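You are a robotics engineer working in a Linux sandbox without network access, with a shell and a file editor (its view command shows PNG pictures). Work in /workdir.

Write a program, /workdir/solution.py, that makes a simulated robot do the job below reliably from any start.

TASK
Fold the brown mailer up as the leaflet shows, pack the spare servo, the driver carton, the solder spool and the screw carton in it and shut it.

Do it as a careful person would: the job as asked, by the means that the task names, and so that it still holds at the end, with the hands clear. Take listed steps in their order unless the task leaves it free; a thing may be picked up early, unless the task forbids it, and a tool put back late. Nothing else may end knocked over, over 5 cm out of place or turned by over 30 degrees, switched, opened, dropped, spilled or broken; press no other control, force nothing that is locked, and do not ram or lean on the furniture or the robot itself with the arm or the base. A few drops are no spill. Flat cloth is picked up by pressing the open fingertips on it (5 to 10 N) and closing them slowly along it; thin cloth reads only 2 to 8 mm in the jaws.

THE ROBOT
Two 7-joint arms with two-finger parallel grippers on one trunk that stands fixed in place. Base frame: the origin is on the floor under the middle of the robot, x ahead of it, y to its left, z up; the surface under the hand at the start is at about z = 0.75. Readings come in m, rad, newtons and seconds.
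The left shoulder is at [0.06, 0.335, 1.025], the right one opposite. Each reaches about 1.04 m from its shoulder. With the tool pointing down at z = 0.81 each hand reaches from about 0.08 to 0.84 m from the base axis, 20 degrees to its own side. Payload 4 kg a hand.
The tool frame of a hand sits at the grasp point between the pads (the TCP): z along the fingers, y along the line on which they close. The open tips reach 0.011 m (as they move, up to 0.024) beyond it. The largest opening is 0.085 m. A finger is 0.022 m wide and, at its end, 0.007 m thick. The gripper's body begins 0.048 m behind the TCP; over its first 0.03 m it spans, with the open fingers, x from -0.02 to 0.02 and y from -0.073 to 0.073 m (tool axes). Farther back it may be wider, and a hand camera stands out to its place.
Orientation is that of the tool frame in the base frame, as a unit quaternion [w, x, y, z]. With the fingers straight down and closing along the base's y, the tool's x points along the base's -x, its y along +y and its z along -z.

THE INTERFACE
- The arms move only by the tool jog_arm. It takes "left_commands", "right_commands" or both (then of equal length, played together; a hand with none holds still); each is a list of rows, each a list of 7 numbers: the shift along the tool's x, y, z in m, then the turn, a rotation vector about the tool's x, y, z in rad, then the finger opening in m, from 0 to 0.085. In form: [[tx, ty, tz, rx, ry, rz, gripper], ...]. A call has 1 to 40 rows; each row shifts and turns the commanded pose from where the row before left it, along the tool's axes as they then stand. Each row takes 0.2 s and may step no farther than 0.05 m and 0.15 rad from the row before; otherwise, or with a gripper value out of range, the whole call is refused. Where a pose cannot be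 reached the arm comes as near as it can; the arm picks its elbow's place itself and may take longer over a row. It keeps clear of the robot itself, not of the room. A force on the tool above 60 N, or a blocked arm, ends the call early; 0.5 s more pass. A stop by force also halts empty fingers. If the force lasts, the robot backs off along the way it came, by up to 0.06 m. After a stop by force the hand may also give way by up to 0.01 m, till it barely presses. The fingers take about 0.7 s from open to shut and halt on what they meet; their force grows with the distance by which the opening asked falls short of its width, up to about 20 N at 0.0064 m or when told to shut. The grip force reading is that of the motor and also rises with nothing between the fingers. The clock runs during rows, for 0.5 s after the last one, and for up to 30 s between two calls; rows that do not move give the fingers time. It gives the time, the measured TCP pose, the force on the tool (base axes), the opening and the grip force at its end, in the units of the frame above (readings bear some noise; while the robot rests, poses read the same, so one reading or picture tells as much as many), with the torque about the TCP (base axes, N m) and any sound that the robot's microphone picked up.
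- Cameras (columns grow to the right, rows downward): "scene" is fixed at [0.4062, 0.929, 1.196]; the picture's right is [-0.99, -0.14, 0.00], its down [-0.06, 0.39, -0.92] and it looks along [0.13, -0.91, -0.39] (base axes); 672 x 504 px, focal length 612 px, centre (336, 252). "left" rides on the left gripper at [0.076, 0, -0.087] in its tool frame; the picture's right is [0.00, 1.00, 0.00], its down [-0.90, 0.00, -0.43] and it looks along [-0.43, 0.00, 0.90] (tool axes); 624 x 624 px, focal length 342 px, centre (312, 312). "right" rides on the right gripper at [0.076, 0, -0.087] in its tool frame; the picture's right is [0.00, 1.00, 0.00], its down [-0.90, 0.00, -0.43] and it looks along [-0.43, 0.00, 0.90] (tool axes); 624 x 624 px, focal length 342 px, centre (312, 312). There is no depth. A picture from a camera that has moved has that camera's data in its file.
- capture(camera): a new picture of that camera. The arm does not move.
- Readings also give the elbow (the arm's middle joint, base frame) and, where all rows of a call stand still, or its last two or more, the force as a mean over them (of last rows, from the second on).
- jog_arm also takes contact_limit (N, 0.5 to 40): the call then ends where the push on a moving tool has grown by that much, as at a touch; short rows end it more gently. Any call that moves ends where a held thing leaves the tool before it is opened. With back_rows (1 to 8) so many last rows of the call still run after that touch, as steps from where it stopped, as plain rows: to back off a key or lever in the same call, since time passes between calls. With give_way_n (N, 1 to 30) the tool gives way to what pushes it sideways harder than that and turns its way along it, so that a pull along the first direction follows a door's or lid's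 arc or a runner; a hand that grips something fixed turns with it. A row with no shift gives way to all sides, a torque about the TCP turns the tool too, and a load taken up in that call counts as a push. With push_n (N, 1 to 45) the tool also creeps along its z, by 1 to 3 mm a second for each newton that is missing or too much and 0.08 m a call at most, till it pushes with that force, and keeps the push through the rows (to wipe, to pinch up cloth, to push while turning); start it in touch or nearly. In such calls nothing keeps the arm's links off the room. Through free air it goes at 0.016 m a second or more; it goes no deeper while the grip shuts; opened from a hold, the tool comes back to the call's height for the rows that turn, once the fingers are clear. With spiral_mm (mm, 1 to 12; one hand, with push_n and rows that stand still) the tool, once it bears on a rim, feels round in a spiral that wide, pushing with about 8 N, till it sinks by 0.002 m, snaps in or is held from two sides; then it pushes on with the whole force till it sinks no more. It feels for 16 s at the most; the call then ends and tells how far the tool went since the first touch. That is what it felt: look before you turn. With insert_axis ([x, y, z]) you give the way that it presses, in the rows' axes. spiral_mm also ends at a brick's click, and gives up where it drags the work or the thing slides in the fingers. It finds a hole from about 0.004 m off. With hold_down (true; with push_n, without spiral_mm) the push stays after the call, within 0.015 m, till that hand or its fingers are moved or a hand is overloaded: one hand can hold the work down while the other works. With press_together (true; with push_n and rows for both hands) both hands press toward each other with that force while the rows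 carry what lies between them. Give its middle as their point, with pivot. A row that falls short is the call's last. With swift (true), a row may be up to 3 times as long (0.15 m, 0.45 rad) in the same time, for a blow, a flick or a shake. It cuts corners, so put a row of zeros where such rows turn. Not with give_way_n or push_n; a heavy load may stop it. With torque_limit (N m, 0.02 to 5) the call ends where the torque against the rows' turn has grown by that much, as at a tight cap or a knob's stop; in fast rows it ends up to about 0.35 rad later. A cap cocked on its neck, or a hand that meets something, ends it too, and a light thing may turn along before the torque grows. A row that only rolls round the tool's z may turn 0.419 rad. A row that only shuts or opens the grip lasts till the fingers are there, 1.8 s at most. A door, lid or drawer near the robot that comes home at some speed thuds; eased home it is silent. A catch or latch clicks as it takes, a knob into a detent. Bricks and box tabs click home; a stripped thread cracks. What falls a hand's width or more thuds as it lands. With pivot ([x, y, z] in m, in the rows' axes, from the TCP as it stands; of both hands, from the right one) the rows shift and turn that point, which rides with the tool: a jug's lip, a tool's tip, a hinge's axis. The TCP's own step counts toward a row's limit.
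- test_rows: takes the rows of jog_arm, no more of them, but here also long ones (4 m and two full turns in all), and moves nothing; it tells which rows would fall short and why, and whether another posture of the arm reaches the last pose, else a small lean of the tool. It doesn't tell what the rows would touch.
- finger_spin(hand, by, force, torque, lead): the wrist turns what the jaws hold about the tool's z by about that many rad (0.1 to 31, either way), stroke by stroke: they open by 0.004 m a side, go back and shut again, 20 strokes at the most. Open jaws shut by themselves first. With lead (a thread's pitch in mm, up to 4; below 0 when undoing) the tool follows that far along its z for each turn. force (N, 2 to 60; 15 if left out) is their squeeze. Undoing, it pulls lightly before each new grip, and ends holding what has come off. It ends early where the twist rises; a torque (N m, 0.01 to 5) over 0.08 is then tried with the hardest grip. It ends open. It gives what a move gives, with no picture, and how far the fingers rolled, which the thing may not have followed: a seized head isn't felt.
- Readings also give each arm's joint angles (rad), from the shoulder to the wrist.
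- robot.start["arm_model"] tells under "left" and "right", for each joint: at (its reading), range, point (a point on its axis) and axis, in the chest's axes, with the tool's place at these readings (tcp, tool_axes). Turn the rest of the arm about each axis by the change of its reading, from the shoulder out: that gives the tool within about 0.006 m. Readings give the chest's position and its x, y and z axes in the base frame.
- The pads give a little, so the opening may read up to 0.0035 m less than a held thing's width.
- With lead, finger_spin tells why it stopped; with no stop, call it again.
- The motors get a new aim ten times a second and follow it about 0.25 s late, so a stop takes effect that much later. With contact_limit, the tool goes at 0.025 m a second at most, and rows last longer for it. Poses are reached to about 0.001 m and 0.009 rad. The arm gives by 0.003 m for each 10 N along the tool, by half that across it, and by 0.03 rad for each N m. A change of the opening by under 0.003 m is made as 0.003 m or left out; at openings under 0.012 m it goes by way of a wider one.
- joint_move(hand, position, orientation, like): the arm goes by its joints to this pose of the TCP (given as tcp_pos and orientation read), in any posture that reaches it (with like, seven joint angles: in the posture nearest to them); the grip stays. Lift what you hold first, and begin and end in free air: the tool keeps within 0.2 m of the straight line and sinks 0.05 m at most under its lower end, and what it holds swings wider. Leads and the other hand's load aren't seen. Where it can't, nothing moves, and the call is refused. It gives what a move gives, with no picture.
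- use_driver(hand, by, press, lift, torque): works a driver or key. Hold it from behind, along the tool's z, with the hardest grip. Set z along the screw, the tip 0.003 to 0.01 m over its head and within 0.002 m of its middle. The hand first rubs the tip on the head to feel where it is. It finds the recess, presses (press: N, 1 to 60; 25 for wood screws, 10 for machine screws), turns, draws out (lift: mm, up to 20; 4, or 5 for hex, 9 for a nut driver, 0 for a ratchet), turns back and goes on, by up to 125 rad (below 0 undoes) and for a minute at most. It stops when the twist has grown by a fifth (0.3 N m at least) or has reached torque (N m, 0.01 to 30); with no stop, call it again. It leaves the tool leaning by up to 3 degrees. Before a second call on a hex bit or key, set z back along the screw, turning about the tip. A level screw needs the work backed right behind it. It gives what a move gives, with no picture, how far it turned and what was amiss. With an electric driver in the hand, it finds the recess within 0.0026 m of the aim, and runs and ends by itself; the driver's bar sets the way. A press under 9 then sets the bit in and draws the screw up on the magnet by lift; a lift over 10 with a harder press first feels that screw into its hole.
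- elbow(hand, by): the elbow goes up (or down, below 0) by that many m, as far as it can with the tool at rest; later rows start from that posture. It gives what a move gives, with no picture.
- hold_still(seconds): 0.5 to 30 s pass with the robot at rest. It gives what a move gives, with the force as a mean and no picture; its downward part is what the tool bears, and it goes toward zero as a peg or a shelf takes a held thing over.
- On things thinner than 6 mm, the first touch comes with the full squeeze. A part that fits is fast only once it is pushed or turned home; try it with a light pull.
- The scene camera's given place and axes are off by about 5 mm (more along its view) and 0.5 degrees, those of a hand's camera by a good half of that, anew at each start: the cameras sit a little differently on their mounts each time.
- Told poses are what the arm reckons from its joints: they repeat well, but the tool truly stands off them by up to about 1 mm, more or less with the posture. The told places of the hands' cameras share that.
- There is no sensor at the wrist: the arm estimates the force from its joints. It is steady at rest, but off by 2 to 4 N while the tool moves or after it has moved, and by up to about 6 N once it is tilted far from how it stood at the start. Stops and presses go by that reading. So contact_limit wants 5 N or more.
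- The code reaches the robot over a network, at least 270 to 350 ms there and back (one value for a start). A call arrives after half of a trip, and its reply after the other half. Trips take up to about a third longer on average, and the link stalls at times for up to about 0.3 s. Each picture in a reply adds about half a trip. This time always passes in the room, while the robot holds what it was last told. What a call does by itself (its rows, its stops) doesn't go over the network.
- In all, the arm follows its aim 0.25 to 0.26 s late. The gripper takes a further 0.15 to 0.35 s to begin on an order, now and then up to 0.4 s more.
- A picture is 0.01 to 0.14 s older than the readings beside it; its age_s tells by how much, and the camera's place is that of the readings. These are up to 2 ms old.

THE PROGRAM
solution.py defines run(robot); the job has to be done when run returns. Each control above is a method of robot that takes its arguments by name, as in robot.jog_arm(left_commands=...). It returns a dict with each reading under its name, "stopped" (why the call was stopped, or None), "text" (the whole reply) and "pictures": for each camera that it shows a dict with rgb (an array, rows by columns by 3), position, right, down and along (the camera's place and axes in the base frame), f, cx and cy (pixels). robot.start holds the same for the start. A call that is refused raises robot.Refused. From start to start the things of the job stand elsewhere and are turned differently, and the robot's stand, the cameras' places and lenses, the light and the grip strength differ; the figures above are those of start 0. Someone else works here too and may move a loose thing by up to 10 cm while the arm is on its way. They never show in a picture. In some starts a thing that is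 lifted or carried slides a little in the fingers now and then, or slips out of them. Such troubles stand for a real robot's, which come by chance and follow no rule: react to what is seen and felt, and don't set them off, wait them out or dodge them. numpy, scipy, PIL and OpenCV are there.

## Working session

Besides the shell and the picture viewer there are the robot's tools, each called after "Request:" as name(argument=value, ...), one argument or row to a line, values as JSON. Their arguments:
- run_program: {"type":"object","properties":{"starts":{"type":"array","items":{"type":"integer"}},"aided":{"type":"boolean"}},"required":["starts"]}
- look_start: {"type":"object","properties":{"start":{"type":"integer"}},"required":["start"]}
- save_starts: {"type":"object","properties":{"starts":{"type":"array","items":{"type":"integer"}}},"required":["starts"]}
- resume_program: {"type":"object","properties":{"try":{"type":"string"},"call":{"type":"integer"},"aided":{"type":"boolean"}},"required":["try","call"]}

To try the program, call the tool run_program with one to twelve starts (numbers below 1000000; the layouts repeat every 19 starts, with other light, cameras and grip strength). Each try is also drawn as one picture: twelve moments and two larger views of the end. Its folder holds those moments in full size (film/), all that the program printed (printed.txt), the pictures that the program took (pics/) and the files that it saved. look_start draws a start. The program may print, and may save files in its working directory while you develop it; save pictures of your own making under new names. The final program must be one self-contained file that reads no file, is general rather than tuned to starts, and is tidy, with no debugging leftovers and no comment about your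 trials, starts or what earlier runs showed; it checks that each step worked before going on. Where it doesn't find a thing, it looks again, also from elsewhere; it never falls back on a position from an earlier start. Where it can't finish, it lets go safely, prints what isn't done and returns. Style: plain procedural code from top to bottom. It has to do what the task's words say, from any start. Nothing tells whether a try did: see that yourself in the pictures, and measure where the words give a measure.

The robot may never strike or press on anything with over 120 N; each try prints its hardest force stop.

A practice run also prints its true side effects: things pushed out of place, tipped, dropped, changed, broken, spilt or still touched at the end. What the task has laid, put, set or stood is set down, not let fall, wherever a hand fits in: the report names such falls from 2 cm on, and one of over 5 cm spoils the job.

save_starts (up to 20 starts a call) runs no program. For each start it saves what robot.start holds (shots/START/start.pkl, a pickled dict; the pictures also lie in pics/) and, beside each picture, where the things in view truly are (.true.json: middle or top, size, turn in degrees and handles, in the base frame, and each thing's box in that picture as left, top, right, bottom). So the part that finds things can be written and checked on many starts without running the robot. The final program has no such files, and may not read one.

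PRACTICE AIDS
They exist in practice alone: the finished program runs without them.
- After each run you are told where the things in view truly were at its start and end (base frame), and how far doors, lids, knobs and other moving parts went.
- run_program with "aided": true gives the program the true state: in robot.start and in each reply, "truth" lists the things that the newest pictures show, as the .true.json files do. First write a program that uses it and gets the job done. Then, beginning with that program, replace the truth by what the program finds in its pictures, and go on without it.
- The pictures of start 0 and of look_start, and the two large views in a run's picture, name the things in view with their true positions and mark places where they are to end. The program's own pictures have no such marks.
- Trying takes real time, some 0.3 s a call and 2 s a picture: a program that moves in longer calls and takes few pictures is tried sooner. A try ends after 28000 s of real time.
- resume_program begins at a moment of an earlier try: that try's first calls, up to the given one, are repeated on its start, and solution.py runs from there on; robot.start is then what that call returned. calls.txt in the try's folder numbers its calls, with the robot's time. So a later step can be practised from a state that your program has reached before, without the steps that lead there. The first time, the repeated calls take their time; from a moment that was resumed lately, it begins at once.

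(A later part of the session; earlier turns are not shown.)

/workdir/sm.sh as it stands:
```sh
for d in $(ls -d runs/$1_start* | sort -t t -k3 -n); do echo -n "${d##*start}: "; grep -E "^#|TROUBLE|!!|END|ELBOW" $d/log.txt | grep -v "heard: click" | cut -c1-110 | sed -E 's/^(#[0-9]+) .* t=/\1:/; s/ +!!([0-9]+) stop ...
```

Request:
run_program(
  starts=[22,28,19,23,5,21,33,12],
  aided=true,
)

```text
start 22: the program ran to its end; ended at 886 s after 395 calls; force stops 0; side effects: none; picture: runs/067_start22/film.png
truly, at the start (base frame, m): brown mailer middle [0.432, 0.143, 0.751], turned -132.0 degrees; spare servo middle [0.328, -0.287, 0.766], turned 86.0 degrees; brown mailer inside top [0.435, 0.14, 0.753], turned -132.0 degrees; driver carton middle [0.334, -0.204, 0.764], turned 86.0 degrees; solder spool middle [0.418, -0.293, 0.765], turned 86.0 degrees; screw carton middle [0.423, -0.21, 0.764], turned 86.0 degrees; picking board middle [0.376, -0.249, 0.753], turned 86.0 degrees; brown mailer back wall middle [0.495, 0.087, 0.751], turned to -0.0 degrees (shut 90.0, open 0.0); brown mailer right back ear middle [0.425, 0.011, 0.751], turned to 0.0 degrees (shut 90.0, open 0.0); brown mailer right outer wall middle [0.358, 0.059, 0.751], turned to -0.0 degrees (shut 90.0, open 0.0); brown mailer lid middle [0.555, 0.033, 0.751], turned to -0.0 degrees (shut 90.0, open 0.0); brown mailer right lid wing middle [0.494, -0.037, 0.751], turned to 0.0 degrees (shut 90.0, open 0.0); brown mailer right wall top middle [0.336, 0.034, 0.751], turned to 0.0 degrees (shut 90.0, open 0.0); brown mailer left back ear middle [0.562, 0.166, 0.751], turned to 0.0 degrees (shut 90.0, open 0.0); brown mailer front wall middle [0.371, 0.198,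 0.751], turned to 0.0 degrees (shut 90.0, open 0.0); brown mailer right inner wall middle [0.315, 0.011, 0.751], turned to 0.0 degrees (shut 90.0, open 0.0)
truly, at the end (base frame, m): brown mailer middle [0.366, 0.177, 0.751], turned -90.0 degrees; brown mailer right wall top middle [0.367, 0.097, 0.81], turned to 80.6 degrees (shut 90.0, open 0.0); brown mailer left wall top middle [0.366, 0.257, 0.81], turned to 79.7 degrees (shut 90.0, open 0.0); brown mailer left front ear middle [0.335, 0.257, 0.78], turned to 89.5 degrees (shut 90.0, open 0.0); brown mailer right outer wall middle [0.367, 0.093, 0.781], turned to 89.6 degrees (shut 90.0, open 0.0); brown mailer left outer wall middle [0.366, 0.26, 0.781], turned to 89.6 degrees (shut 90.0, open 0.0); brown mailer right inner wall middle [0.367, 0.1, 0.782], turned to 98.6 degrees (shut 90.0, open 0.0); brown mailer left inner wall middle [0.366, 0.253, 0.782], turned to 99.5 degrees (shut 90.0, open 0.0); brown mailer right lid wing middle [0.368, 0.108, 0.786], turned to 99.6 degrees (shut 90.0, open 0.0); brown mailer left lid wing middle [0.366, 0.246, 0.786], turned to 97.6 degrees (shut 90.0, open 0.0); brown mailer lid middle [0.367, 0.177, 0.807], turned to 91.2 degrees (shut 90.0, open 0.0); brown mailer front wall middle [0.312, 0.176, 0.78], turned to 89.1 degrees (shut 90.0, open 0.0); brown mailer tuck flap middle [0.315, 0.176, 0.779], turned to 88.4 degrees (shut 90.0, open 0.0); brown mailer back wall middle [0.42, 0.177, 0.781], turned to 91.3 degrees (shut 90.0, open 0.0); picking board middle [0.376, -0.248, 0.753], turned 86.0 degrees
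truly, parts that move: brown mailer back wall turns from 90 (shut) to 0 (open) degrees: -0 at the start, -0 to 153.1 on the way, 91.3 at the end; brown mailer right back ear turns from 90 (shut) to 0 (open) degrees: 0 at the start, -48 to 148.1 on the way, 89.5 at the end; brown mailer right outer wall turns from 90 (shut) to 0 (open) degrees: -0 at the start, -0 to 90.5 on the way, 89.6 at the end; brown mailer lid turns from 90 (shut) to 0 (open) degrees: -0 at the start, -64.1 to 91.2 on the way, 91.2 at the end; brown mailer right lid wing turns from 90 (shut) to 0 (open) degrees: 0 at the start, 0 to 172 on the way, 99.6 at the end; brown mailer right wall top turns from 90 (shut) to 0 (open) degrees: 0 at the start, -0.6 to 99.2 on the way, 80.6 at the end; brown mailer left back ear turns from 90 (shut) to 0 (open) degrees: 0 at the start, -48 to 147.8 on the way, 89.5 at the end; brown mailer front wall turns from 90 (shut) to 0 (open) degrees: 0 at the start, 0 to 145.9 on the way, 89.1 at the end
While trying to shut the lid: the lid is not shut with its flap inside

start 28: the program ran to its end; ended at 1126 s after 474 calls; force stops 0; side effects: none; picture: runs/067_start28/film.png
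truly, at the start (base frame, m): brown mailer middle [0.455, 0.071, 0.751], turned 4.0 degrees; spare servo middle [0.541, -0.204, 0.766], turned -136.0 degrees; brown mailer inside top [0.455, 0.075, 0.753], turned 4.0 degrees; driver carton middle [0.48, -0.262, 0.764], turned -136.0 degrees; solder spool middle [0.478, -0.139, 0.765], turned -136.0 degrees; screw carton middle [0.418, -0.198, 0.764], turned -136.0 degrees; brown mailer back wall middle [0.449, 0.154, 0.751], turned to -0.0 degrees (shut 90.0, open 0.0); brown mailer front wall middle [0.461, -0.011, 0.751], turned to 0.0 degrees (shut 90.0, open 0.0); picking board middle [0.479, -0.201, 0.753], turned -136.0 degrees; brown mailer left outer wall middle [0.343, 0.063, 0.751], turned to -0.0 degrees (shut 90.0, open 0.0); brown mailer right outer wall middle [0.567, 0.08, 0.751], turned to -0.0 degrees (shut 90.0, open 0.0); brown mailer left back ear middle [0.345, 0.145, 0.751], turned to 0.0 degrees (shut 90.0, open 0.0); brown mailer right back ear middle [0.552, 0.161, 0.751], turned to 0.0 degrees (shut 90.0, open 0.0); brown mailer left front ear middle [0.358, -0.018, 0.751], turned to -0.0 degrees (shut 90.0, open 0.0); brown mailer left wall top middle [0.311, 0.06, 0.751], turned to 0.0 degrees (shut 90.0, open 0.0); brown mailer right front ear middle [0.565, -0.002, 0.751], turned to -0.0 degrees (shut 90.0, open 0.0)
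truly, at the end (base frame, m): brown mailer middle [0.368, 0.164, 0.751], turned -81.0 degrees; spare servo middle [0.384, 0.203, 0.763], turned -80.0 degrees; brown mailer inside top [0.372, 0.164, 0.753], turned -81.0 degrees; driver carton middle [0.342, 0.193, 0.761], turned -82.0 degrees; solder spool middle [0.397, 0.129, 0.762], turned -128.0 degrees; screw carton middle [0.346, 0.123, 0.761], turned 9.0 degrees; brown mailer right lid wing middle [0.452, 0.108, 0.863], turned to 98.2 degrees (shut 90.0, open 0.0); brown mailer left lid wing middle [0.429, 0.244, 0.863], turned to 97.8 degrees (shut 90.0, open 0.0); brown mailer tuck flap middle [0.484, 0.183, 0.914], turned to 52.4 degrees (shut 90.0, open 0.0); brown mailer right wall top middle [0.381, 0.084, 0.81], turned to 80.6 degrees (shut 90.0, open 0.0); brown mailer lid middle [0.456, 0.178, 0.849], turned to -40.1 degrees (shut 90.0, open 0.0); brown mailer left wall top middle [0.355, 0.243, 0.81], turned to 81.1 degrees (shut 90.0, open 0.0); brown mailer right outer wall middle [0.381, 0.081, 0.781], turned to 89.6 degrees (shut 90.0, open 0.0); brown mailer right inner wall middle [0.38, 0.088, 0.782], turned to 98.6 degrees (shut 90.0, open 0.0); brown mailer right back ear middle [0.411, 0.09, 0.779], turned to 89.5 degrees (shut 90.0, open 0.0); brown mailer right front ear middle [0.351, 0.08, 0.779], turned to 89.5 degrees (shut 90.0, open 0.0)
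truly, parts that move: brown mailer back wall turns from 90 (shut) to 0 (open) degrees: -0 at the start, -0 to 153.4 on the way, 89.2 at the end; brown mailer front wall turns from 90 (shut) to 0 (open) degrees: 0 at the start, 0 to 145.6 on the way, 89.9 at the end; brown mailer left outer wall turns from 90 (shut) to 0 (open) degrees: -0 at the start, -0 to 90.5 on the way, 89.6 at the end; brown mailer right outer wall turns from 90 (shut) to 0 (open) degrees: -0 at the start, -0 to 90.4 on the way, 89.6 at the end; brown mailer left back ear turns from 90 (shut) to 0 (open) degrees: 0 at the start, -48.9 to 146.5 on the way, 89.5 at the end; brown mailer right back ear turns from 90 (shut) to 0 (open) degrees: 0 at the start, -48.9 to 149.3 on the way, 89.5 at the end; brown mailer left front ear turns from 90 (shut) to 0 (open) degrees: -0 at the start, -25.9 to 155 on the way, 89.5 at the end; brown mailer left wall top turns from 90 (shut) to 0 (open) degrees: 0 at the start, 0 to 99.1 on the way, 81.1 at the end
While trying to shut the lid: the lid is not shut with its flap inside
While trying to shut the lid: the lid is not shut with its flap inside
While trying to shut the lid: the lid does not come back
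While trying to shut the lid: a pose is out of reach
FAIL enough

start 19: the program ran to its end; ended at 893 s after 426 calls; force stops 0; side effects: none; picture: runs/067_start19/film.png
truly, at the start (base frame, m): brown mailer middle [0.459, 0.173, 0.751], turned 61.0 degrees; spare servo middle [0.61, -0.079, 0.766], turned -132.0 degrees; brown mailer inside top [0.456, 0.175, 0.753], turned 61.0 degrees; driver carton middle [0.554, -0.142, 0.764], turned -132.0 degrees; solder spool middle [0.542, -0.019, 0.765], turned -132.0 degrees; screw carton middle [0.486, -0.082, 0.764], turned -132.0 degrees; picking board middle [0.548, -0.081, 0.753], turned -132.0 degrees; brown mailer left front ear middle [0.481, 0.043, 0.751], turned to -0.0 degrees (shut 90.0, open 0.0); brown mailer right outer wall middle [0.513, 0.272, 0.751], turned to -0.0 degrees (shut 90.0, open 0.0); brown mailer right wall top middle [0.529, 0.3, 0.751], turned to 0.0 degrees (shut 90.0, open 0.0); brown mailer right back ear middle [0.438, 0.303, 0.751], turned to 0.0 degrees (shut 90.0, open 0.0); brown mailer left inner wall middle [0.374, 0.018, 0.751], turned to 0.0 degrees (shut 90.0, open 0.0); brown mailer right front ear middle [0.581, 0.224, 0.751], turned to -0.0 degrees (shut 90.0, open 0.0); brown mailer right inner wall middle [0.544, 0.328, 0.751], turned to 0.0 degrees (shut 90.0, open 0.0); brown mailer back wall middle [0.386, 0.213, 0.751], turned to -0.0 degrees (shut 90.0, open 0.0); brown mailer left wall top middle [0.389, 0.046, 0.751], turned to 0.0 degrees (shut 90.0, open 0.0)
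truly, at the end (base frame, m): brown mailer middle [0.348, 0.478, 0.08], turned 149.0 degrees; spare servo middle [0.616, -0.082, 0.766], turned -130.0 degrees; brown mailer inside top [0.35, 0.481, 0.082], turned 149.0 degrees; driver carton middle [0.554, -0.142, 0.764], turned -132.0 degrees; solder spool middle [0.542, -0.019, 0.765], turned -132.0 degrees; screw carton middle [0.486, -0.082, 0.764], turned -132.0 degrees; picking board middle [0.548, -0.081, 0.753], turned -132.0 degrees
truly, parts that move: brown mailer left front ear turns from 90 (shut) to 0 (open) degrees: -0 at the start, -24.6 to 151.8 on the way, 89.5 at the end; brown mailer right outer wall turns from 90 (shut) to 0 (open) degrees: -0 at the start, -0 to 90.4 on the way, 89.6 at the end; brown mailer right wall top turns from 90 (shut) to 0 (open) degrees: 0 at the start, -0.5 to 99.3 on the way, 80.5 at the end; brown mailer right back ear turns from 90 (shut) to 0 (open) degrees: 0 at the start, -43.1 to 145.5 on the way, 89.5 at the end; brown mailer left inner wall turns from 90 (shut) to 0 (open) degrees: 0 at the start, 0 to 108.9 on the way, 98.7 at the end; brown mailer right front ear turns from 90 (shut) to 0 (open) degrees: -0 at the start, -24.6 to 151.9 on the way, 89.5 at the end; brown mailer right inner wall turns from 90 (shut) to 0 (open) degrees: 0 at the start, 0 to 109.3 on the way, 98.7 at the end; brown mailer back wall turns from 90 (shut) to 0 (open) degrees: -0 at the start, -0 to 151.8 on the way, 90.3 at the end
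While trying to pack the spare servo: a pose is out of reach
While trying to pack the spare servo: a pose is out of reach
While trying to pack the spare servo: a pose is out of reach
While trying to pack the spare servo: a pose is out of reach
FAIL enough

start 23: the program ran to its end; ended at 872 s after 379 calls; force stops 0; side effects: none; picture: runs/067_start23/film.png
truly, at the start (base frame, m): brown mailer middle [0.403, 0.151, 0.751], turned -27.0 degrees; spare servo middle [0.276, -0.122, 0.766], turned 18.0 degrees; brown mailer inside top [0.405, 0.154, 0.753], turned -27.0 degrees; driver carton middle [0.356, -0.097, 0.764], turned 18.0 degrees; solder spool middle [0.303, -0.208, 0.765], turned 18.0 degrees; screw carton middle [0.383, -0.183, 0.764], turned 18.0 degrees; brown mailer right back ear middle [0.533, 0.176, 0.751], turned to 0.0 degrees (shut 90.0, open 0.0); brown mailer right outer wall middle [0.503, 0.099, 0.751], turned to -0.0 degrees (shut 90.0, open 0.0); brown mailer back wall middle [0.441, 0.225, 0.751], turned to -0.0 degrees (shut 90.0, open 0.0); brown mailer right wall top middle [0.532, 0.084, 0.751], turned to 0.0 degrees (shut 90.0, open 0.0); brown mailer right lid wing middle [0.561, 0.255, 0.751], turned to 0.0 degrees (shut 90.0, open 0.0); brown mailer right inner wall middle [0.56, 0.07, 0.751], turned to 0.0 degrees (shut 90.0, open 0.0); brown mailer lid middle [0.478, 0.297, 0.751], turned to -0.0 degrees (shut 90.0, open 0.0); orange t-shirt middle [0.615, -0.414, 0.789], its own corners (two of the hem, then the upper outer ends) [[0.62, -0.333, 0.756], [0.638, -0.409, 0.755], [0.517, -0.43, 0.755], [0.688, -0.353, 0.757]], the middle of its top edge [0.563, -0.506, 0.756], 17% lying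 open; mailer leaflet middle [0.759, 0.108, 0.883], turned -92.0 degrees; shirt tub middle [0.605, -0.405, 0.79], turned -180.0 degrees
truly, at the end (base frame, m): brown mailer right wall top middle [0.377, 0.095, 0.81], turned to 80.0 degrees (shut 90.0, open 0.0); brown mailer left wall top middle [0.373, 0.256, 0.81], turned to 79.8 degrees (shut 90.0, open 0.0); brown mailer right front ear middle [0.343, 0.095, 0.782], turned to 89.6 degrees (shut 90.0, open 0.0); brown mailer left front ear middle [0.339, 0.255, 0.782], turned to 89.5 degrees (shut 90.0, open 0.0); brown mailer right outer wall middle [0.377, 0.092, 0.781], turned to 89.6 degrees (shut 90.0, open 0.0); brown mailer left outer wall middle [0.373, 0.259, 0.781], turned to 89.6 degrees (shut 90.0, open 0.0); brown mailer right inner wall middle [0.377, 0.099, 0.782], turned to 99.2 degrees (shut 90.0, open 0.0); brown mailer right lid wing middle [0.377, 0.106, 0.786], turned to 97.1 degrees (shut 90.0, open 0.0); brown mailer left inner wall middle [0.373, 0.252, 0.782], turned to 99.4 degrees (shut 90.0, open 0.0); brown mailer left lid wing middle [0.374, 0.245, 0.786], turned to 95.2 degrees (shut 90.0, open 0.0); brown mailer lid middle [0.375, 0.175, 0.807], turned to 91.2 degrees (shut 90.0, open 0.0); picking board middle [0.329, -0.153, 0.753], turned 18.0 degrees; brown mailer tuck flap middle [0.324, 0.174, 0.779], turned to 88.2 degrees (shut 90.0, open 0.0); brown mailer front wall middle [0.318, 0.174, 0.78], turned to 82.9 degrees (shut 90.0, open 0.0); brown mailer back wall middle [0.428, 0.177, 0.781], turned to 91.3 degrees (shut 90.0, open 0.0); mailer leaflet middle [0.759, 0.108, 0.883], turned -92.0 degrees
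truly, parts that move: brown mailer right back ear turns from 90 (shut) to 0 (open) degrees: 0 at the start, -52.3 to 148.6 on the way, 89.5 at the end; brown mailer right outer wall turns from 90 (shut) to 0 (open) degrees: -0 at the start, -0 to 90.5 on the way, 89.6 at the end; brown mailer back wall turns from 90 (shut) to 0 (open) degrees: -0 at the start, -0 to 154.3 on the way, 91.3 at the end; brown mailer right wall top turns from 90 (shut) to 0 (open) degrees: 0 at the start, -0.5 to 99 on the way, 80 at the end; brown mailer right lid wing turns from 90 (shut) to 0 (open) degrees: 0 at the start, 0 to 172 on the way, 97.1 at the end; brown mailer right inner wall turns from 90 (shut) to 0 (open) degrees: 0 at the start, 0 to 107.3 on the way, 99.2 at the end; brown mailer lid turns from 90 (shut) to 0 (open) degrees: -0 at the start, -38.9 to 91.2 on the way, 91.2 at the end; brown mailer right front ear turns from 90 (shut) to 0 (open) degrees: -0 at the start, -24 to 151.3 on the way, 89.6 at the end

start 5: the program ran to its end; ended at 900 s after 384 calls; force stops 0; side effects: none; picture: runs/067_start5/film.png
truly, at the start (base frame, m): brown mailer middle [0.39, 0.251, 0.751], turned -92.0 degrees; spare servo middle [0.503, -0.059, 0.766], turned -87.0 degrees; brown mailer inside top [0.394, 0.251, 0.753], turned -92.0 degrees; driver carton middle [0.507, -0.143, 0.764], turned -87.0 degrees; solder spool middle [0.413, -0.064, 0.765], turned -87.0 degrees; screw carton middle [0.417, -0.148, 0.764], turned -87.0 degrees; brown mailer left lid wing middle [0.558, 0.339, 0.751], turned to 0.0 degrees (shut 90.0, open 0.0); brown mailer left back ear middle [0.475, 0.352, 0.751], turned to 0.0 degrees (shut 90.0, open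 0.0); brown mailer lid middle [0.554, 0.246, 0.751], turned to -0.0 degrees (shut 90.0, open 0.0); brown mailer back wall middle [0.473, 0.248, 0.751], turned to -0.0 degrees (shut 90.0, open 0.0); brown mailer tuck flap middle [0.632, 0.244, 0.751], turned to -0.0 degrees (shut 90.0, open 0.0); brown mailer left outer wall middle [0.393, 0.363, 0.751], turned to -0.0 degrees (shut 90.0, open 0.0); brown mailer left wall top middle [0.394, 0.396, 0.751], turned to 0.0 degrees (shut 90.0, open 0.0); picking board middle [0.46, -0.103, 0.753], turned -87.0 degrees; brown mailer left inner wall middle [0.395, 0.427, 0.751], turned to 0.0 degrees (shut 90.0, open 0.0); brown mailer right lid wing middle [0.553, 0.153, 0.751], turned to 0.0 degrees (shut 90.0, open 0.0)
truly, at the end (base frame, m): brown mailer right wall top middle [0.373, 0.092, 0.81], turned to 80.4 degrees (shut 90.0, open 0.0); brown mailer left wall top middle [0.375, 0.252, 0.81], turned to 80.6 degrees (shut 90.0, open 0.0); brown mailer right front ear middle [0.343, 0.092, 0.779], turned to 89.5 degrees (shut 90.0, open 0.0); brown mailer right outer wall middle [0.373, 0.088, 0.781], turned to 89.6 degrees (shut 90.0, open 0.0); brown mailer left front ear middle [0.345, 0.252, 0.779], turned to 89.5 degrees (shut 90.0, open 0.0); brown mailer left outer wall middle [0.375, 0.255, 0.781], turned to 89.6 degrees (shut 90.0, open 0.0); brown mailer right inner wall middle [0.373, 0.095, 0.782], turned to 98.8 degrees (shut 90.0, open 0.0); brown mailer right lid wing middle [0.374, 0.102, 0.786], turned to 96.0 degrees (shut 90.0, open 0.0); brown mailer left inner wall middle [0.375, 0.248, 0.782], turned to 98.6 degrees (shut 90.0, open 0.0); brown mailer left lid wing middle [0.376, 0.241,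 0.786], turned to 98.0 degrees (shut 90.0, open 0.0); brown mailer lid middle [0.375, 0.172, 0.807], turned to 91.4 degrees (shut 90.0, open 0.0); picking board middle [0.46, -0.103, 0.753], turned -87.0 degrees; brown mailer front wall middle [0.32, 0.172, 0.78], turned to 89.3 degrees (shut 90.0, open 0.0); brown mailer tuck flap middle [0.323, 0.172, 0.779], turned to 88.1 degrees (shut 90.0, open 0.0); brown mailer back wall middle [0.428, 0.171, 0.781], turned to 91.1 degrees (shut 90.0, open 0.0)
truly, parts that move: brown mailer left lid wing turns from 90 (shut) to 0 (open) degrees: 0 at the start, 0 to 172 on the way, 98 at the end; brown mailer left back ear turns from 90 (shut) to 0 (open) degrees: 0 at the start, -52 to 147.3 on the way, 89.5 at the end; brown mailer lid turns from 90 (shut) to 0 (open) degrees: -0 at the start, -43.1 to 91.4 on the way, 91.4 at the end; brown mailer back wall turns from 90 (shut) to 0 (open) degrees: -0 at the start, -0.1 to 154.2 on the way, 91.1 at the end; brown mailer tuck flap turns from 90 (shut) to 0 (open) degrees: -0 at the start, -32.9 to 111 on the way, 88.1 at the end; brown mailer left outer wall turns from 90 (shut) to 0 (open) degrees: -0 at the start, -0 to 90.4 on the way, 89.6 at the end; brown mailer left wall top turns from 90 (shut) to 0 (open) degrees: 0 at the start, 0 to 99.3 on the way, 80.6 at the end; brown mailer left inner wall turns from 90 (shut) to 0 (open) degrees: 0 at the start, 0 to 109.8 on the way, 98.6 at the end
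While trying to lock the right side wall and fold the right wing: a lid wing does not stay folded

start 21: the program ran to its end; ended at 768 s after 342 calls; force stops 0; side effects: none; picture: runs/067_start21/film.png
truly, at the start (base frame, m): brown mailer middle [0.436, 0.207, 0.751], turned -159.0 degrees; spare servo middle [0.308, -0.164, 0.766], turned 70.0 degrees; brown mailer inside top [0.437, 0.203, 0.753], turned -159.0 degrees; driver carton middle [0.337, -0.085, 0.764], turned 70.0 degrees; solder spool middle [0.393, -0.195, 0.765], turned 70.0 degrees; screw carton middle [0.422, -0.116, 0.764], turned 70.0 degrees; brown mailer left outer wall middle [0.541, 0.247, 0.751], turned to -0.0 degrees (shut 90.0, open 0.0); brown mailer left wall top middle [0.571, 0.259, 0.751], turned to 0.0 degrees (shut 90.0, open 0.0); brown mailer left front ear middle [0.504, 0.32, 0.751], turned to -0.0 degrees (shut 90.0, open 0.0); brown mailer front wall middle [0.407, 0.284, 0.751], turned to 0.0 degrees (shut 90.0, open 0.0); brown mailer left back ear middle [0.562, 0.168, 0.751], turned to 0.0 degrees (shut 90.0, open 0.0); brown mailer back wall middle [0.466, 0.129, 0.751], turned to -0.0 degrees (shut 90.0, open 0.0); brown mailer left inner wall middle [0.601, 0.27, 0.751], turned to 0.0 degrees (shut 90.0, open 0.0); brown mailer right outer wall middle [0.331, 0.167, 0.751], turned to -0.0 degrees (shut 90.0, open 0.0); brown mailer left lid wing middle [0.582, 0.086, 0.751], turned to 0.0 degrees (shut 90.0, open 0.0); picking board middle [0.365, -0.14, 0.753], turned 70.0 degrees
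truly, at the end (base frame, m): brown mailer right wall top middle [0.379, 0.091, 0.81], turned to 80.4 degrees (shut 90.0, open 0.0); brown mailer left wall top middle [0.375, 0.251, 0.81], turned to 80.6 degrees (shut 90.0, open 0.0); brown mailer left front ear middle [0.345, 0.25, 0.779], turned to 89.5 degrees (shut 90.0, open 0.0); brown mailer right outer wall middle [0.379, 0.087, 0.781], turned to 89.6 degrees (shut 90.0, open 0.0); brown mailer left outer wall middle [0.375, 0.254, 0.781], turned to 89.6 degrees (shut 90.0, open 0.0); brown mailer right inner wall middle [0.379, 0.095, 0.782], turned to 98.8 degrees (shut 90.0, open 0.0); brown mailer right lid wing middle [0.379, 0.102, 0.786], turned to 98.1 degrees (shut 90.0, open 0.0); brown mailer left inner wall middle [0.375, 0.247, 0.782], turned to 98.6 degrees (shut 90.0, open 0.0); brown mailer left lid wing middle [0.376, 0.24, 0.786], turned to 98.0 degrees (shut 90.0, open 0.0); picking board middle [0.365, -0.14, 0.753], turned 70.0 degrees; brown mailer lid middle [0.377, 0.171, 0.807], turned to 91.4 degrees (shut 90.0, open 0.0); brown mailer front wall middle [0.323, 0.17, 0.78], turned to 89.2 degrees (shut 90.0, open 0.0); brown mailer tuck flap middle [0.326, 0.17, 0.779], turned to 88.2 degrees (shut 90.0, open 0.0); brown mailer back wall middle [0.43, 0.172, 0.781], turned to 91.2 degrees (shut 90.0, open 0.0)
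truly, parts that move: brown mailer left outer wall turns from 90 (shut) to 0 (open) degrees: -0 at the start, -0 to 90.4 on the way, 89.6 at the end; brown mailer left wall top turns from 90 (shut) to 0 (open) degrees: 0 at the start, 0 to 99.2 on the way, 80.6 at the end; brown mailer left front ear turns from 90 (shut) to 0 (open) degrees: -0 at the start, -27.9 to 150.4 on the way, 89.5 at the end; brown mailer front wall turns from 90 (shut) to 0 (open) degrees: 0 at the start, 0 to 146.7 on the way, 89.2 at the end; brown mailer left back ear turns from 90 (shut) to 0 (open) degrees: 0 at the start, -50 to 149.9 on the way, 89.5 at the end; brown mailer back wall turns from 90 (shut) to 0 (open) degrees: -0 at the start, -0 to 153.7 on the way, 91.2 at the end; brown mailer left inner wall turns from 90 (shut) to 0 (open) degrees: 0 at the start, 0 to 108.7 on the way, 98.6 at the end; brown mailer right outer wall turns from 90 (shut) to 0 (open) degrees: -0 at the start, -0 to 90.5 on the way, 89.6 at the end

start 33: the program ran to its end; ended at 758 s after 341 calls; force stops 0; side effects: none; picture: runs/067_start33/film.png
truly, at the start (base frame, m): brown mailer middle [0.359, 0.238, 0.751], turned -83.0 degrees; spare servo middle [0.445, -0.059, 0.766], turned -85.0 degrees; brown mailer inside top [0.363, 0.239, 0.753], turned -83.0 degrees; driver carton middle [0.452, -0.142, 0.764], turned -85.0 degrees; solder spool middle [0.355, -0.066, 0.765], turned -85.0 degrees; screw carton middle [0.362, -0.15, 0.764], turned -85.0 degrees; brown mailer lid middle [0.522, 0.259, 0.751], turned to -0.0 degrees (shut 90.0, open 0.0); brown mailer back wall middle [0.441, 0.249, 0.751], turned to -0.0 degrees (shut 90.0, open 0.0);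 brown mailer right lid wing middle [0.534, 0.166, 0.751], turned to 0.0 degrees (shut 90.0, open 0.0); brown mailer right back ear middle [0.453, 0.146, 0.751], turned to 0.0 degrees (shut 90.0, open 0.0); picking board middle [0.403, -0.104, 0.753], turned -85.0 degrees; brown mailer tuck flap middle [0.599, 0.269, 0.751], turned to -0.0 degrees (shut 90.0, open 0.0); brown mailer left lid wing middle [0.511, 0.351, 0.751], turned to 0.0 degrees (shut 90.0, open 0.0); brown mailer left back ear middle [0.426, 0.351, 0.751], turned to 0.0 degrees (shut 90.0, open 0.0); orange t-shirt middle [0.615, -0.364, 0.789], its own corners (two of the hem, then the upper outer ends) [[0.62, -0.283, 0.756], [0.638, -0.359, 0.755], [0.517, -0.38, 0.755], [0.688, -0.303, 0.757]], the middle of its top edge [0.563, -0.456, 0.756], 17% lying open; shirt tub middle [0.605, -0.355, 0.79], turned -180.0 degrees
truly, at the end (base frame, m): brown mailer right wall top middle [0.378, 0.091, 0.81], turned to 78.9 degrees (shut 90.0, open 0.0); brown mailer left wall top middle [0.376, 0.251, 0.81], turned to 80.5 degrees (shut 90.0, open 0.0); brown mailer right front ear middle [0.348, 0.09, 0.78], turned to 89.5 degrees (shut 90.0, open 0.0); brown mailer right outer wall middle [0.379, 0.087, 0.781], turned to 89.6 degrees (shut 90.0, open 0.0); brown mailer left front ear middle [0.345, 0.251, 0.78], turned to 89.5 degrees (shut 90.0, open 0.0); brown mailer left outer wall middle [0.376, 0.254, 0.781], turned to 89.6 degrees (shut 90.0, open 0.0); brown mailer right inner wall middle [0.378, 0.095, 0.782], turned to 100.3 degrees (shut 90.0, open 0.0); brown mailer right lid wing middle [0.379, 0.102, 0.786], turned to 96.9 degrees (shut 90.0, open 0.0); brown mailer left inner wall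 middle [0.376, 0.247, 0.782], turned to 98.7 degrees (shut 90.0, open 0.0); brown mailer left lid wing middle [0.377, 0.24, 0.786], turned to 98.2 degrees (shut 90.0, open 0.0); picking board middle [0.403, -0.104, 0.753], turned -85.0 degrees; brown mailer lid middle [0.378, 0.171, 0.807], turned to 91.2 degrees (shut 90.0, open 0.0); brown mailer front wall middle [0.323, 0.17, 0.78], turned to 89.1 degrees (shut 90.0, open 0.0); brown mailer tuck flap middle [0.326, 0.17, 0.779], turned to 88.3 degrees (shut 90.0, open 0.0); brown mailer back wall middle [0.431, 0.172, 0.781], turned to 91.3 degrees (shut 90.0, open 0.0); mailer leaflet middle [0.757, 0.116, 0.883], turned -82.0 degrees
truly, parts that move: brown mailer lid turns from 90 (shut) to 0 (open) degrees: -0 at the start, -39.6 to 91.2 on the way, 91.2 at the end; brown mailer back wall turns from 90 (shut) to 0 (open) degrees: -0 at the start, -0 to 154.6 on the way, 91.3 at the end; brown mailer right lid wing turns from 90 (shut) to 0 (open) degrees: 0 at the start, 0 to 172 on the way, 96.9 at the end; brown mailer right back ear turns from 90 (shut) to 0 (open) degrees: 0 at the start, -53.2 to 151.5 on the way, 89.5 at the end; brown mailer tuck flap turns from 90 (shut) to 0 (open) degrees: -0 at the start, -32.2 to 114 on the way, 88.3 at the end; brown mailer left lid wing turns from 90 (shut) to 0 (open) degrees: 0 at the start, 0 to 172 on the way, 98.2 at the end; brown mailer left back ear turns from 90 (shut) to 0 (open) degrees: 0 at the start, -53.2 to 148.5 on the way, 89.5 at the end; brown mailer right inner wall turns from 90 (shut) to 0 (open) degrees: 0 at the start, 0 to 108.8 on the way, 100.3 at the end

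start 12: the program ran to its end; ended at 842 s after 366 calls; force stops 0; side effects: none; picture: runs/067_start12/film.png
truly, at the start (base frame, m): brown mailer middle [0.49, 0.14, 0.751], turned -156.0 degrees; spare servo middle [0.59, -0.243, 0.766], turned -94.0 degrees; brown mailer inside top [0.491, 0.136, 0.753], turned -156.0 degrees; driver carton middle [0.585, -0.327, 0.764], turned -94.0 degrees; solder spool middle [0.5, -0.238, 0.765], turned -94.0 degrees; screw carton middle [0.495, -0.322, 0.764], turned -94.0 degrees; brown mailer right back ear middle [0.428, 0.023, 0.751], turned to 0.0 degrees (shut 90.0, open 0.0); brown mailer right outer wall middle [0.387, 0.094, 0.751], turned to -0.0 degrees (shut 90.0, open 0.0); brown mailer back wall middle [0.524, 0.064, 0.751], turned to -0.0 degrees (shut 90.0, open 0.0); picking board middle [0.543, -0.283, 0.753], turned -94.0 degrees; brown mailer right wall top middle [0.357, 0.081, 0.751], turned to 0.0 degrees (shut 90.0, open 0.0); brown mailer right inner wall middle [0.328, 0.068, 0.751], turned to 0.0 degrees (shut 90.0, open 0.0); brown mailer right front ear middle [0.362, 0.173, 0.751], turned to -0.0 degrees (shut 90.0, open 0.0); brown mailer front wall middle [0.456, 0.216, 0.751], turned to 0.0 degrees (shut 90.0, open 0.0); brown mailer right lid wing middle [0.472, -0.049, 0.751], turned to 0.0 degrees (shut 90.0, open 0.0); brown mailer lid middle [0.557, -0.01, 0.751], turned to -0.0 degrees (shut 90.0, open 0.0)
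truly, at the end (base frame, m): brown mailer right wall top middle [0.379, 0.093, 0.81], turned to 80.4 degrees (shut 90.0, open 0.0); brown mailer left wall top middle [0.377, 0.253, 0.81], turned to 80.7 degrees (shut 90.0, open 0.0); brown mailer left front ear middle [0.347, 0.253, 0.779], turned to 89.5 degrees (shut 90.0, open 0.0); brown mailer left outer wall middle [0.377, 0.256, 0.781], turned to 89.6 degrees (shut 90.0, open 0.0); brown mailer right outer wall middle [0.379, 0.089, 0.781], turned to 89.6 degrees (shut 90.0, open 0.0); brown mailer left inner wall middle [0.377, 0.249, 0.782], turned to 98.5 degrees (shut 90.0, open 0.0); brown mailer right inner wall middle [0.379, 0.096, 0.782], turned to 98.8 degrees (shut 90.0, open 0.0); brown mailer right lid wing middle [0.379, 0.104, 0.786], turned to 97.7 degrees (shut 90.0, open 0.0); brown mailer left lid wing middle [0.378, 0.242, 0.786], turned to 98.3 degrees (shut 90.0, open 0.0); brown mailer lid middle [0.378, 0.173, 0.807], turned to 91.3 degrees (shut 90.0, open 0.0); brown mailer front wall middle [0.324, 0.172, 0.78], turned to 89.2 degrees (shut 90.0, open 0.0); brown mailer tuck flap middle [0.327, 0.172, 0.779], turned to 88.2 degrees (shut 90.0, open 0.0); brown mailer back wall middle [0.431, 0.173, 0.781], turned to 91.2 degrees (shut 90.0, open 0.0); picking board middle [0.543, -0.283, 0.753], turned -94.0 degrees
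truly, parts that move: brown mailer right back ear turns from 90 (shut) to 0 (open) degrees: 0 at the start, -49.3 to 146.3 on the way, 89.5 at the end; brown mailer right outer wall turns from 90 (shut) to 0 (open) degrees: -0 at the start, -0.6 to 90.5 on the way, 89.6 at the end; brown mailer back wall turns from 90 (shut) to 0 (open) degrees: -0 at the start, -0 to 153.5 on the way, 91.2 at the end; brown mailer right wall top turns from 90 (shut) to 0 (open) degrees: 0 at the start, -0.5 to 99.3 on the way, 80.4 at the end; brown mailer right inner wall turns from 90 (shut) to 0 (open) degrees: 0 at the start, 0 to 108.7 on the way, 98.8 at the end; brown mailer right front ear turns from 90 (shut) to 0 (open) degrees: -0 at the start, -25.4 to 153.1 on the way, 89.5 at the end; brown mailer front wall turns from 90 (shut) to 0 (open) degrees: 0 at the start, 0 to 145.4 on the way, 89.2 at the end; brown mailer right lid wing turns from 90 (shut) to 0 (open) degrees: 0 at the start, 0 to 172 on the way, 97.7 at the end
```

```bash
cd /workdir; sh sm.sh 067 420; sed -n '/^#8 /,$p' runs/067_start19/log.txt | cut -c1-220 | head -40; echo; sed -n '/^#13 /,$p' runs/067_start28/log.txt | cut -c1-200; grep -h "peek wing" runs/067*/log.txt | sed -E 's/ l:.*//' | cut -c1-100
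```

```text
5: #0:0 #1:70 #2:90 #3:158 Lr #4:286 #5:335 #6:387 #7:453 TROUBLE 218 a lid wing does not stay folded #7:583 #8:632 #9:696 #10:737 #11:775 #12:810 #13:849 END t= 898.4  [] 

12: #0:0 #1:69 #2:91 #3:158 Lr Lr #4:285 #5:332 #6:386 #7:454 #8:540 #9:603 #10:644 #11:720 #12:753 #13:793 END t= 840.4  [] 

19: #0:0 #1:55    !!41 right hand out of reach, approached as far as the arm can: row 6 (row 6: joint 4 at its end (1 is at t #2:101 #3:168 Lr #4:301 #5:349 Lr #6:406 #7:475 #8:564 #9:631 Lr    !!270 left hand out of reach, approached as far as the arm can: row 8 (row 8: the arm would meet the robot'    !!271 left hand out of reach, approached as far as the arm can: row 1 (row 1: the arm would meet the robot'    !!272 le

21: #0:0 #1:54 #2:76 #3:141 Lr Lr #4:267 #5:316 #6:368 #7:434 #8:519 #9:581 #10:615 #11:647 #12:680 #13:720 END t= 767.2  [] 

22: #0:0 #1:58 #2:80 #3:144 Lr #4:264 #5:312 #6:360 #7:428 Lr #8:515 #9:579 #10:644 #11:676 #12:711 #13:750 TROUBLE 359 the lid is not shut with its flap inside #13:814 END t= 885.2  [] 

23: #0:0 #1:56 #2:77 #3:144 Lr Lr #4:268 #5:317 #6:373 #7:446 #8:537 #9:602 #10:673 #11:740 #12:777 #13:822 Ll END t= 871.1  [] 

28: #0:0 #1:59 #2:83 #3:150 Lr Lr #4:274 #5:326 #6:380 #7:447 #8:544 #9:610 #10:650 #11:729 #12:794 #13:839 TROUBLE 376 the lid is not shut with its flap inside #13:905 TROUBLE 411 the lid is not shut with its flap inside #13:996 TROUBLE 434 the lid does not come back #13:1059    !!457 left hand out of reach, approached as far as the arm can: row 28 (row 28: joint 1, 7 at its end (1 is TROUBLE 457 a pose is out of reach 

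33: #0:0 #1:53 #2:72 #3:137 Lr Lr #4:260 #5:304 #6:354 #7:419 #8:508 #9:572 #10:608 #11:641 #12:674 #13:711 END t= 757.4  [] 

#8 fold the left wing and the tuck flap call 224 t=564
 look@227 q0.96 (382,322,-88) BW~89 LID~-0 LOW~90 ROW~88 FW~90 err 0.2,2.1,0.6 | 
 look@232 q0.96 (378,171,-89) BW~88 LID~1 LOW~88 ROW~88 err 0.3,1.5,0.2 | 
 peek wing err -0.7,-1.5,1.2 | LLW=75 l:[-131.    50.3  101.9] F[-2.7 -0.8  3.3] g45.5 r:[ 15.2 -52.8  10.2] F[ 2.2 -3.7 14.3] g3.2
   !!239 heard: click, click
  g fold_wing 7.1
 look@242 q0.98 (379,171,-89) BW~91 LID~-3 LOW~89 ROW~88 LLW~95 err 0.7,1.3,0.9 | 
 look@247 q0.97 (380,172,-89) BW~93 LID~-43 LOW~89 ROW~88 TF~56 err -0.2,0.7,0.0 | 
 look@251 q0.9 (380,172,-88) BW~90 LID~-39 LOW~88 ROW~87 TF~56 err -0.0,1.1,0.6 | LLW=99
#9 pack the spare servo call 251 t=631
  spare @256 r330 err[ 3.9 -0.6] yaw1 m1 f6
  spare @259 r150 err[2.8 2.8] yaw0 m1 f6
  spare @261 r60 err[ 1.  -2.6] yaw0 m1 f6
  lower 0.0 [0.1, -0.5, 1.1]
  g pick_up 54.1
 look@264 q0.98 (380,172,-88) BW~89 LID~-37 LOW~88 ROW~88 TF~56 err -0.1,1.4,1.1 | LID=-39
   !!265 stopped in row 2 (right hand): LTT
 look@269 q0.95 (275,233,-58) MOVED BW~90 LID~-34 LOW~85 ROW~88 TF~49 err 1.8,-0.5,0.1 | LID=-33 TF=52
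   !!270 left hand out of reach, approached as far as the arm can: row 8 (row 8: the arm would meet the robot's body; short by 0.007 m and 0.017 rad)
   !!271 left hand out of reach, approached as far as the arm can: row 1 (row 1: the arm would meet the robot's body; short by 0.007 m and 0.017 rad)
   !!272 left hand out of reach, approached as far as the arm can: row 1 (row 1: the arm would meet the robot's body; short by 0.006 m and 0.017 rad)
   !!273 left hand out of reach, approached as far as the arm can: row 1 (row 1: the arm would meet the robot's body; short by 0.006 m and 0.017 rad)
   !!274 left hand out of reach, approached as far as the arm can: row 1 (row 1: the arm would meet the robot's body; short by 0.006 m and 0.017 rad)
   !!275 left hand out of reach, approached as far as the arm can: row 1 (row 1: the arm would meet the robot's body; short by 0.006 m and 0.017 rad) | heard: thud
   !!276 left hand out of reach, approached as far as the arm can: row 1 (row 1: the arm would meet the robot's body; short by 0.006 m and 0.017 rad)
   !!279 left hand out of reach, approached as far as the arm can: row 1 (row 1: the arm would meet the robot's body; short by 0.024 m and 0.0 rad)
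 look@279 q0.07 (275,233,-58) MOVED BW~90 LID~-34 LOW~85 ROW~88 TF~49 err 168.8,-191.5,153.1 tilt140 | 
TROUBLE 279 <run_path>.Trouble: a pose is out of reach
 peek trouble err 168.8,-191.5,153.1 tilt140 |  l:[-191.8  -40.1  129.4] F[-1.5  0.8  2. ] g0.0 r:[  0.7  19.7 167. ] F[-1.3 -1.8  1. ] g85.1
 look@293 q0.09 (275,233,-58) MOVED BW~90 LID~-34 LOW~85 ROW~88 TF~49 err 168.8,-191.5,153.1 tilt140 | 
 look@304 q0.02 (275,233,-58) MOVED BW~90 LID~-34 LOW~85 ROW~88 TF~49 err 168.8,-191.5,153.1 tilt140 | 
 look@315 q0.04 (275,233,-58) MOVED BW~90 LID~-34 LOW~85 ROW~88 TF~49 err 168.8,-191.5,153.1 tilt140 | 
#9 pack the spare servo call 315 t=760
   !!316 left hand out of reach, approached as far as the arm can: row 18 (row 18: the arm would meet the robot's body; short by 0.011 m and 0.105 rad)
   !!317 left hand out of reach, approached as far as the arm can: row 1 (row 1: the arm would meet the robot's body; short by 0.01 m and 0.087 rad)
   !!318 left hand out of reach, approached as far as the arm can: row 1 (row 1: the arm would meet the robot's body; short by 0.01 m and 0.105 rad)
   !!319 left hand out of reach, approached as far as the arm can: row 1 (row 1: the arm would meet the robot's body; short by 0.01 m and 0.105 rad)
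   !!320 left hand out of reach, approached as far as the arm can: row 1 (row 1: the arm would meet the robot's body; short by 0.01 m and 0.105 rad)
   !!321 left hand out of reach, approached as far as the arm can: row 1 (row 1: the arm would meet the robot's body; short by 0.01 m and 0.105 rad)
   !!322 left hand out of reach, approached as far as the arm can: row 1 (row 1: the arm would meet the robot's body; short by 0.01 m and 0.105 rad)

#13 shut the lid call 358 t=839
 look@361 q0.92 (379,169,-88) BW~90 LID~-38 LOW~88 ROW~89 TF~42 err -0.8,-0.3,0.5 | 
  g tuck_flap 3.3
  g tuck_flap 47.7
 peek pressed err -0.5,6.7,-0.5 | BW=91 LID=86 TF=49 l:[-18.6 -47.1  61.3] F[-0.3  3.1 13.3] g86.9 r:[169.9 -40.1 150.2] F[ 2.3 -2.1  0.8] g0.0
 look@376 q0.71 (369,169,-86) MOVED BW~90 LID~49 LOW~89 ROW~88 TF~52 err -1.3,-0.3,0.8 | LID=48 TF=54
TROUBLE 376 <run_path>.Trouble: the lid is not shut with its flap inside
 peek trouble err -1.3,-0.3,0.8 |  l:[-195.2  -30.   130. ] F[ 0.9 -4.   1.8] g0.0 r:[170.3 -34.  150.2] F[-1.  -0.8  1.7] g0.0
 look@384 q0.92 (369,169,-87) BW~91 LID~47 LOW~88 ROW~90 TF~51 err -1.5,0.3,0.5 | 
#13 shut the lid call 384 t=905
 look@388 q0.83 (369,169,-86) BW~90 LID~48 LOW~88 ROW~89 TF~52 err -1.2,-0.4,0.9 | 
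  g tuck_flap 3.3
 peek swing6 err 0.8,0.5,-0.1 |  l:[ -18.9 -101.4   98.9] F[ 2.  -0.1  0.4] g0.0 r:[ 48.6 -54.5  57.7] F[ 1.2 -1.3  9.7] g3.0
 peek swing7 err 0.8,0.5,-0.1 | BW=85 LID=-74 TF=37 l:[-19.9 170.8 103.6] F[ 1.8 -1.1  1.4] g0.0 r:[ 48.5 -54.3  57.6] F[ 0.5 -0.8  9. ] g3.0
 peek swing8 err 0.8,0.5,-0.1 | BW=88 LID=-37 l:[-193.9  -45.7  129.4] F[-0.5 -2.9  2.4] g0.0 r:[ 48.5 -54.3  57.6] F[ 1.1 -0.7  9. ] g3.0
 look@399 q0.91 (366,170,-86) BW~87 LID~-35 LOW~88 ROW~89 TF~52 err -0.5,-1.8,-0.1 | 
  g tuck_flap 49.2
 peek pressed err -0.6,-3.8,-0.1 | BW=91 LID=86 TF=44 l:[-18.9 -47.   61.4] F[-0.4  4.5 16.1] g86.9 r:[170.3 -40.3 150. ] F[ 0.4 -2.   0.6] g0.0
 look@411 q0.59 (365,170,-86) BW~89 LID~53 LOW~88 ROW~88 TF~55 err -0.3,-1.3,0.1 | LID=48 TF=53
TROUBLE 411 <run_path>.Trouble: the lid is not shut with its flap inside
 peek trouble err -0.3,-1.3,0.1 |  l:[-194.6  -42.9  129.8] F[ 0.4 -2.9  1.5] g0.0 r:[170.1 -39.4 150.1] F[ 0.4 -0.   1.9] g0.0
 look@419 q0.89 (366,171,-86) BW~91 LID~48 LOW~88 ROW~90 TF~50 err -0.7,-0.1,-0.2 | 
#13 shut the lid call 419 t=996
 look@423 q0.74 (366,171,-85) BW~90 LID~50 LOW~89 ROW~89 TF~51 err -0.6,-0.3,0.5 | 
  g tuck_flap 3.3
 peek swing6 err 1.4,-0.4,0.5 | LID=58 RLW=107 RWT=80 l:[ -19.9 -102.3   98.3] F[ 2.4 -0.1  1. ] g0.0 r:[ 47.5 -53.6  58.3] F[ 2.2 -2.5  7.6] g3.3
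 peek swing7 err 1.4,-0.4,0.5 |  l:[-20.  171.4 106.7] F[ 0.5 -0.8  1. ] g0.0 r:[ 47.5 -53.4  58.2] F[ 1.9 -2.6  6.9] g3.3
 peek swing8 err 1.4,-0.4,0.5 |  l:[-195.   -44.5  130.3] F[-0.1 -2.4  1.7] g0.0 r:[ 47.5 -53.4  58.1] F[ 1.8 -2.6  6.9] g3.3
 look@434 q0.92 (364,173,-86) BW~90 LID~58 LOW~88 ROW~89 TF~53 err -0.8,-1.7,0.1 | 
TROUBLE 434 <run_path>.Trouble: the lid does not come back
 peek trouble err -0.8,-1.7,0.1 |  l:[-192.5  -44.6  130.3] F[-0.1 -2.4  1.7] g0.0 r:[ 50.1 -51.8  58.1] F[ 1.8 -2.6  6.9] g3.3
 look@444 q0.85 (370,167,-83) MOVED BW~90 LID~49 LOW~88 ROW~89 TF~51 err -1.5,-1.1,-0.2 | LID=48 RLW=98
#13 shut the lid call 444 t=1059
 look@448 q0.68 (370,167,-83) BW~89 LID~50 LOW~89 ROW~89 TF~52 err -1.0,-1.2,0.4 | 
   !!449 heard: click, click
  g tuck_flap 3.3
 peek swing6 err 1.3,0.6,0.4 |  l:[ -19.4 -101.    96.9] F[1.  0.4 1.1] g0.0 r:[ 47.9 -54.1  55.6] F[ 2.2 -2.3  8.4] g3.0
 peek swing7 err 1.3,0.6,0.4 | BW=88 LID=-77 TF=38 l:[-20.9 170.6 108.5] F[ 0.3 -1.8  1.6] g0.0 r:[ 47.8 -54.   55.5] F[ 2.4 -1.9  9.7] g3.0
   !!457 left hand out of reach, approached as far as the arm can: row 28 (row 28: joint 1, 7 at its end (1 is at the shoulder); short by 0.022 m and 0.122 rad)
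TROUBLE 457 <run_path>.Trouble: a pose is out of reach
 peek trouble err 1.3,0.6,0.4 | LID=-41 TF=52 l:[-189.4  -32.3  147. ] F[ 0.6 -2.4  1.9] g0.0 r:[ 47.7 -54.   55.4] F[ 2.  -1.5 10.9] g3.0
   !!465 left hand out of reach, approached as far as the arm can: row 9 (row 9: joint 1, 7 at its end (1 is at the shoulder); short by 0.001 m and 0.07 rad)
   !!466 left hand out of reach, approached as far as the arm can: row 1 (row 1: joint 1, 7 at its end (1 is at the shoulder); short by 0.002 m and 0.087 rad)
   !!467 left hand out of reach, approached as far as the arm can: row 1 (row 1: joint 1, 7 at its end (1 is at the shoulder); short by 0.002 m and 0.07 rad)
   !!468 left hand out of reach, approached as far as the arm can: row 1 (row 1: joint 1, 7 at its end (1 is at the shoulder); short by 0.003 m and 0.07 rad)
   !!469 left hand out of reach, approached as far as the arm can: row 1 (row 1: joint 1, 7 at its end (1 is at the shoulder); short by 0.003 m and 0.07 rad)
   !!470 left hand out of reach, approached as far as the arm can: row 1 (row 1: joint 1, 7 at its end (1 is at the shoulder); short by 0.003 m and 0.07 rad)
   !!471 left hand out of reach, approached as far as the arm can: row 1 (row 1: joint 1, 7 at its end (1 is at the shoulder); short by 0.007 m and 0.122 rad)
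   !!472 left hand out of reach, approached as far as the arm can: row 1 (row 1: joint 1, 7 at its end (1 is at the shoulder); short by 0.007 m and 0.122 rad)
 look@474 q0.84 (367,165,-81) BW~92 LID~-40 LOW~88 ROW~89 TF~45 err -1.0,-0.4,0.3 | 
FAIL 474 enough
 peek wing err 2.4,-1.0,-0.0 | LID=-2 RBE=90 RIW=99 RLW=75 RWT=80
 peek wing err 0.4,-0.7,0.3 | LLW=74
 peek wing err 2.9,-0.6,0.5 | RBE=90 RLW=74 RWT=80
 peek wing err -0.7,-1.5,1.2 | LLW=75
 peek wing err 0.7,-2.0,1.7 | LID=-3 RBE=90 RIW=99 RLW=74 RWT=80
 peek wing err 0.2,-1.6,0.5 | LLW=74
 peek wing err 0.7,-0.3,-0.2 | RBE=89 RLW=70 RWT=80
 peek wing err 0.0,-1.0,0.4 | BW=90 LLW=73 LID=-2
 peek wing err 2.0,-0.6,0.7 | LIW=100 LWT=79 RBE=90 RLW=69 RWT=79
 peek wing err 0.0,-1.8,1.1 | LLW=72
 peek wing err -1.6,-0.6,0.5 | LWT=81 LID=-2 RBE=90 RLW=75 RWT=78
 peek wing err 0.5,-3.0,0.0 | LLW=74
 peek wing err 1.4,-2.1,0.2 | LIW=99 LID=-2 RBE=90 RLW=74 RWT=78
 peek wing err -0.5,-0.5,1.1 | LLW=73 RIW=100
 peek wing err 1.4,-3.2,-0.8 | BW=84 LIW=99 LWT=80 RBE=89 RLW=73 RWT=79
 peek wing err 1.5,-2.6,-0.4 | RLW=73
 peek wing err 0.7,-1.3,-0.7 | 
 peek wing err -0.2,-2.2,0.4 | LLW=73
```

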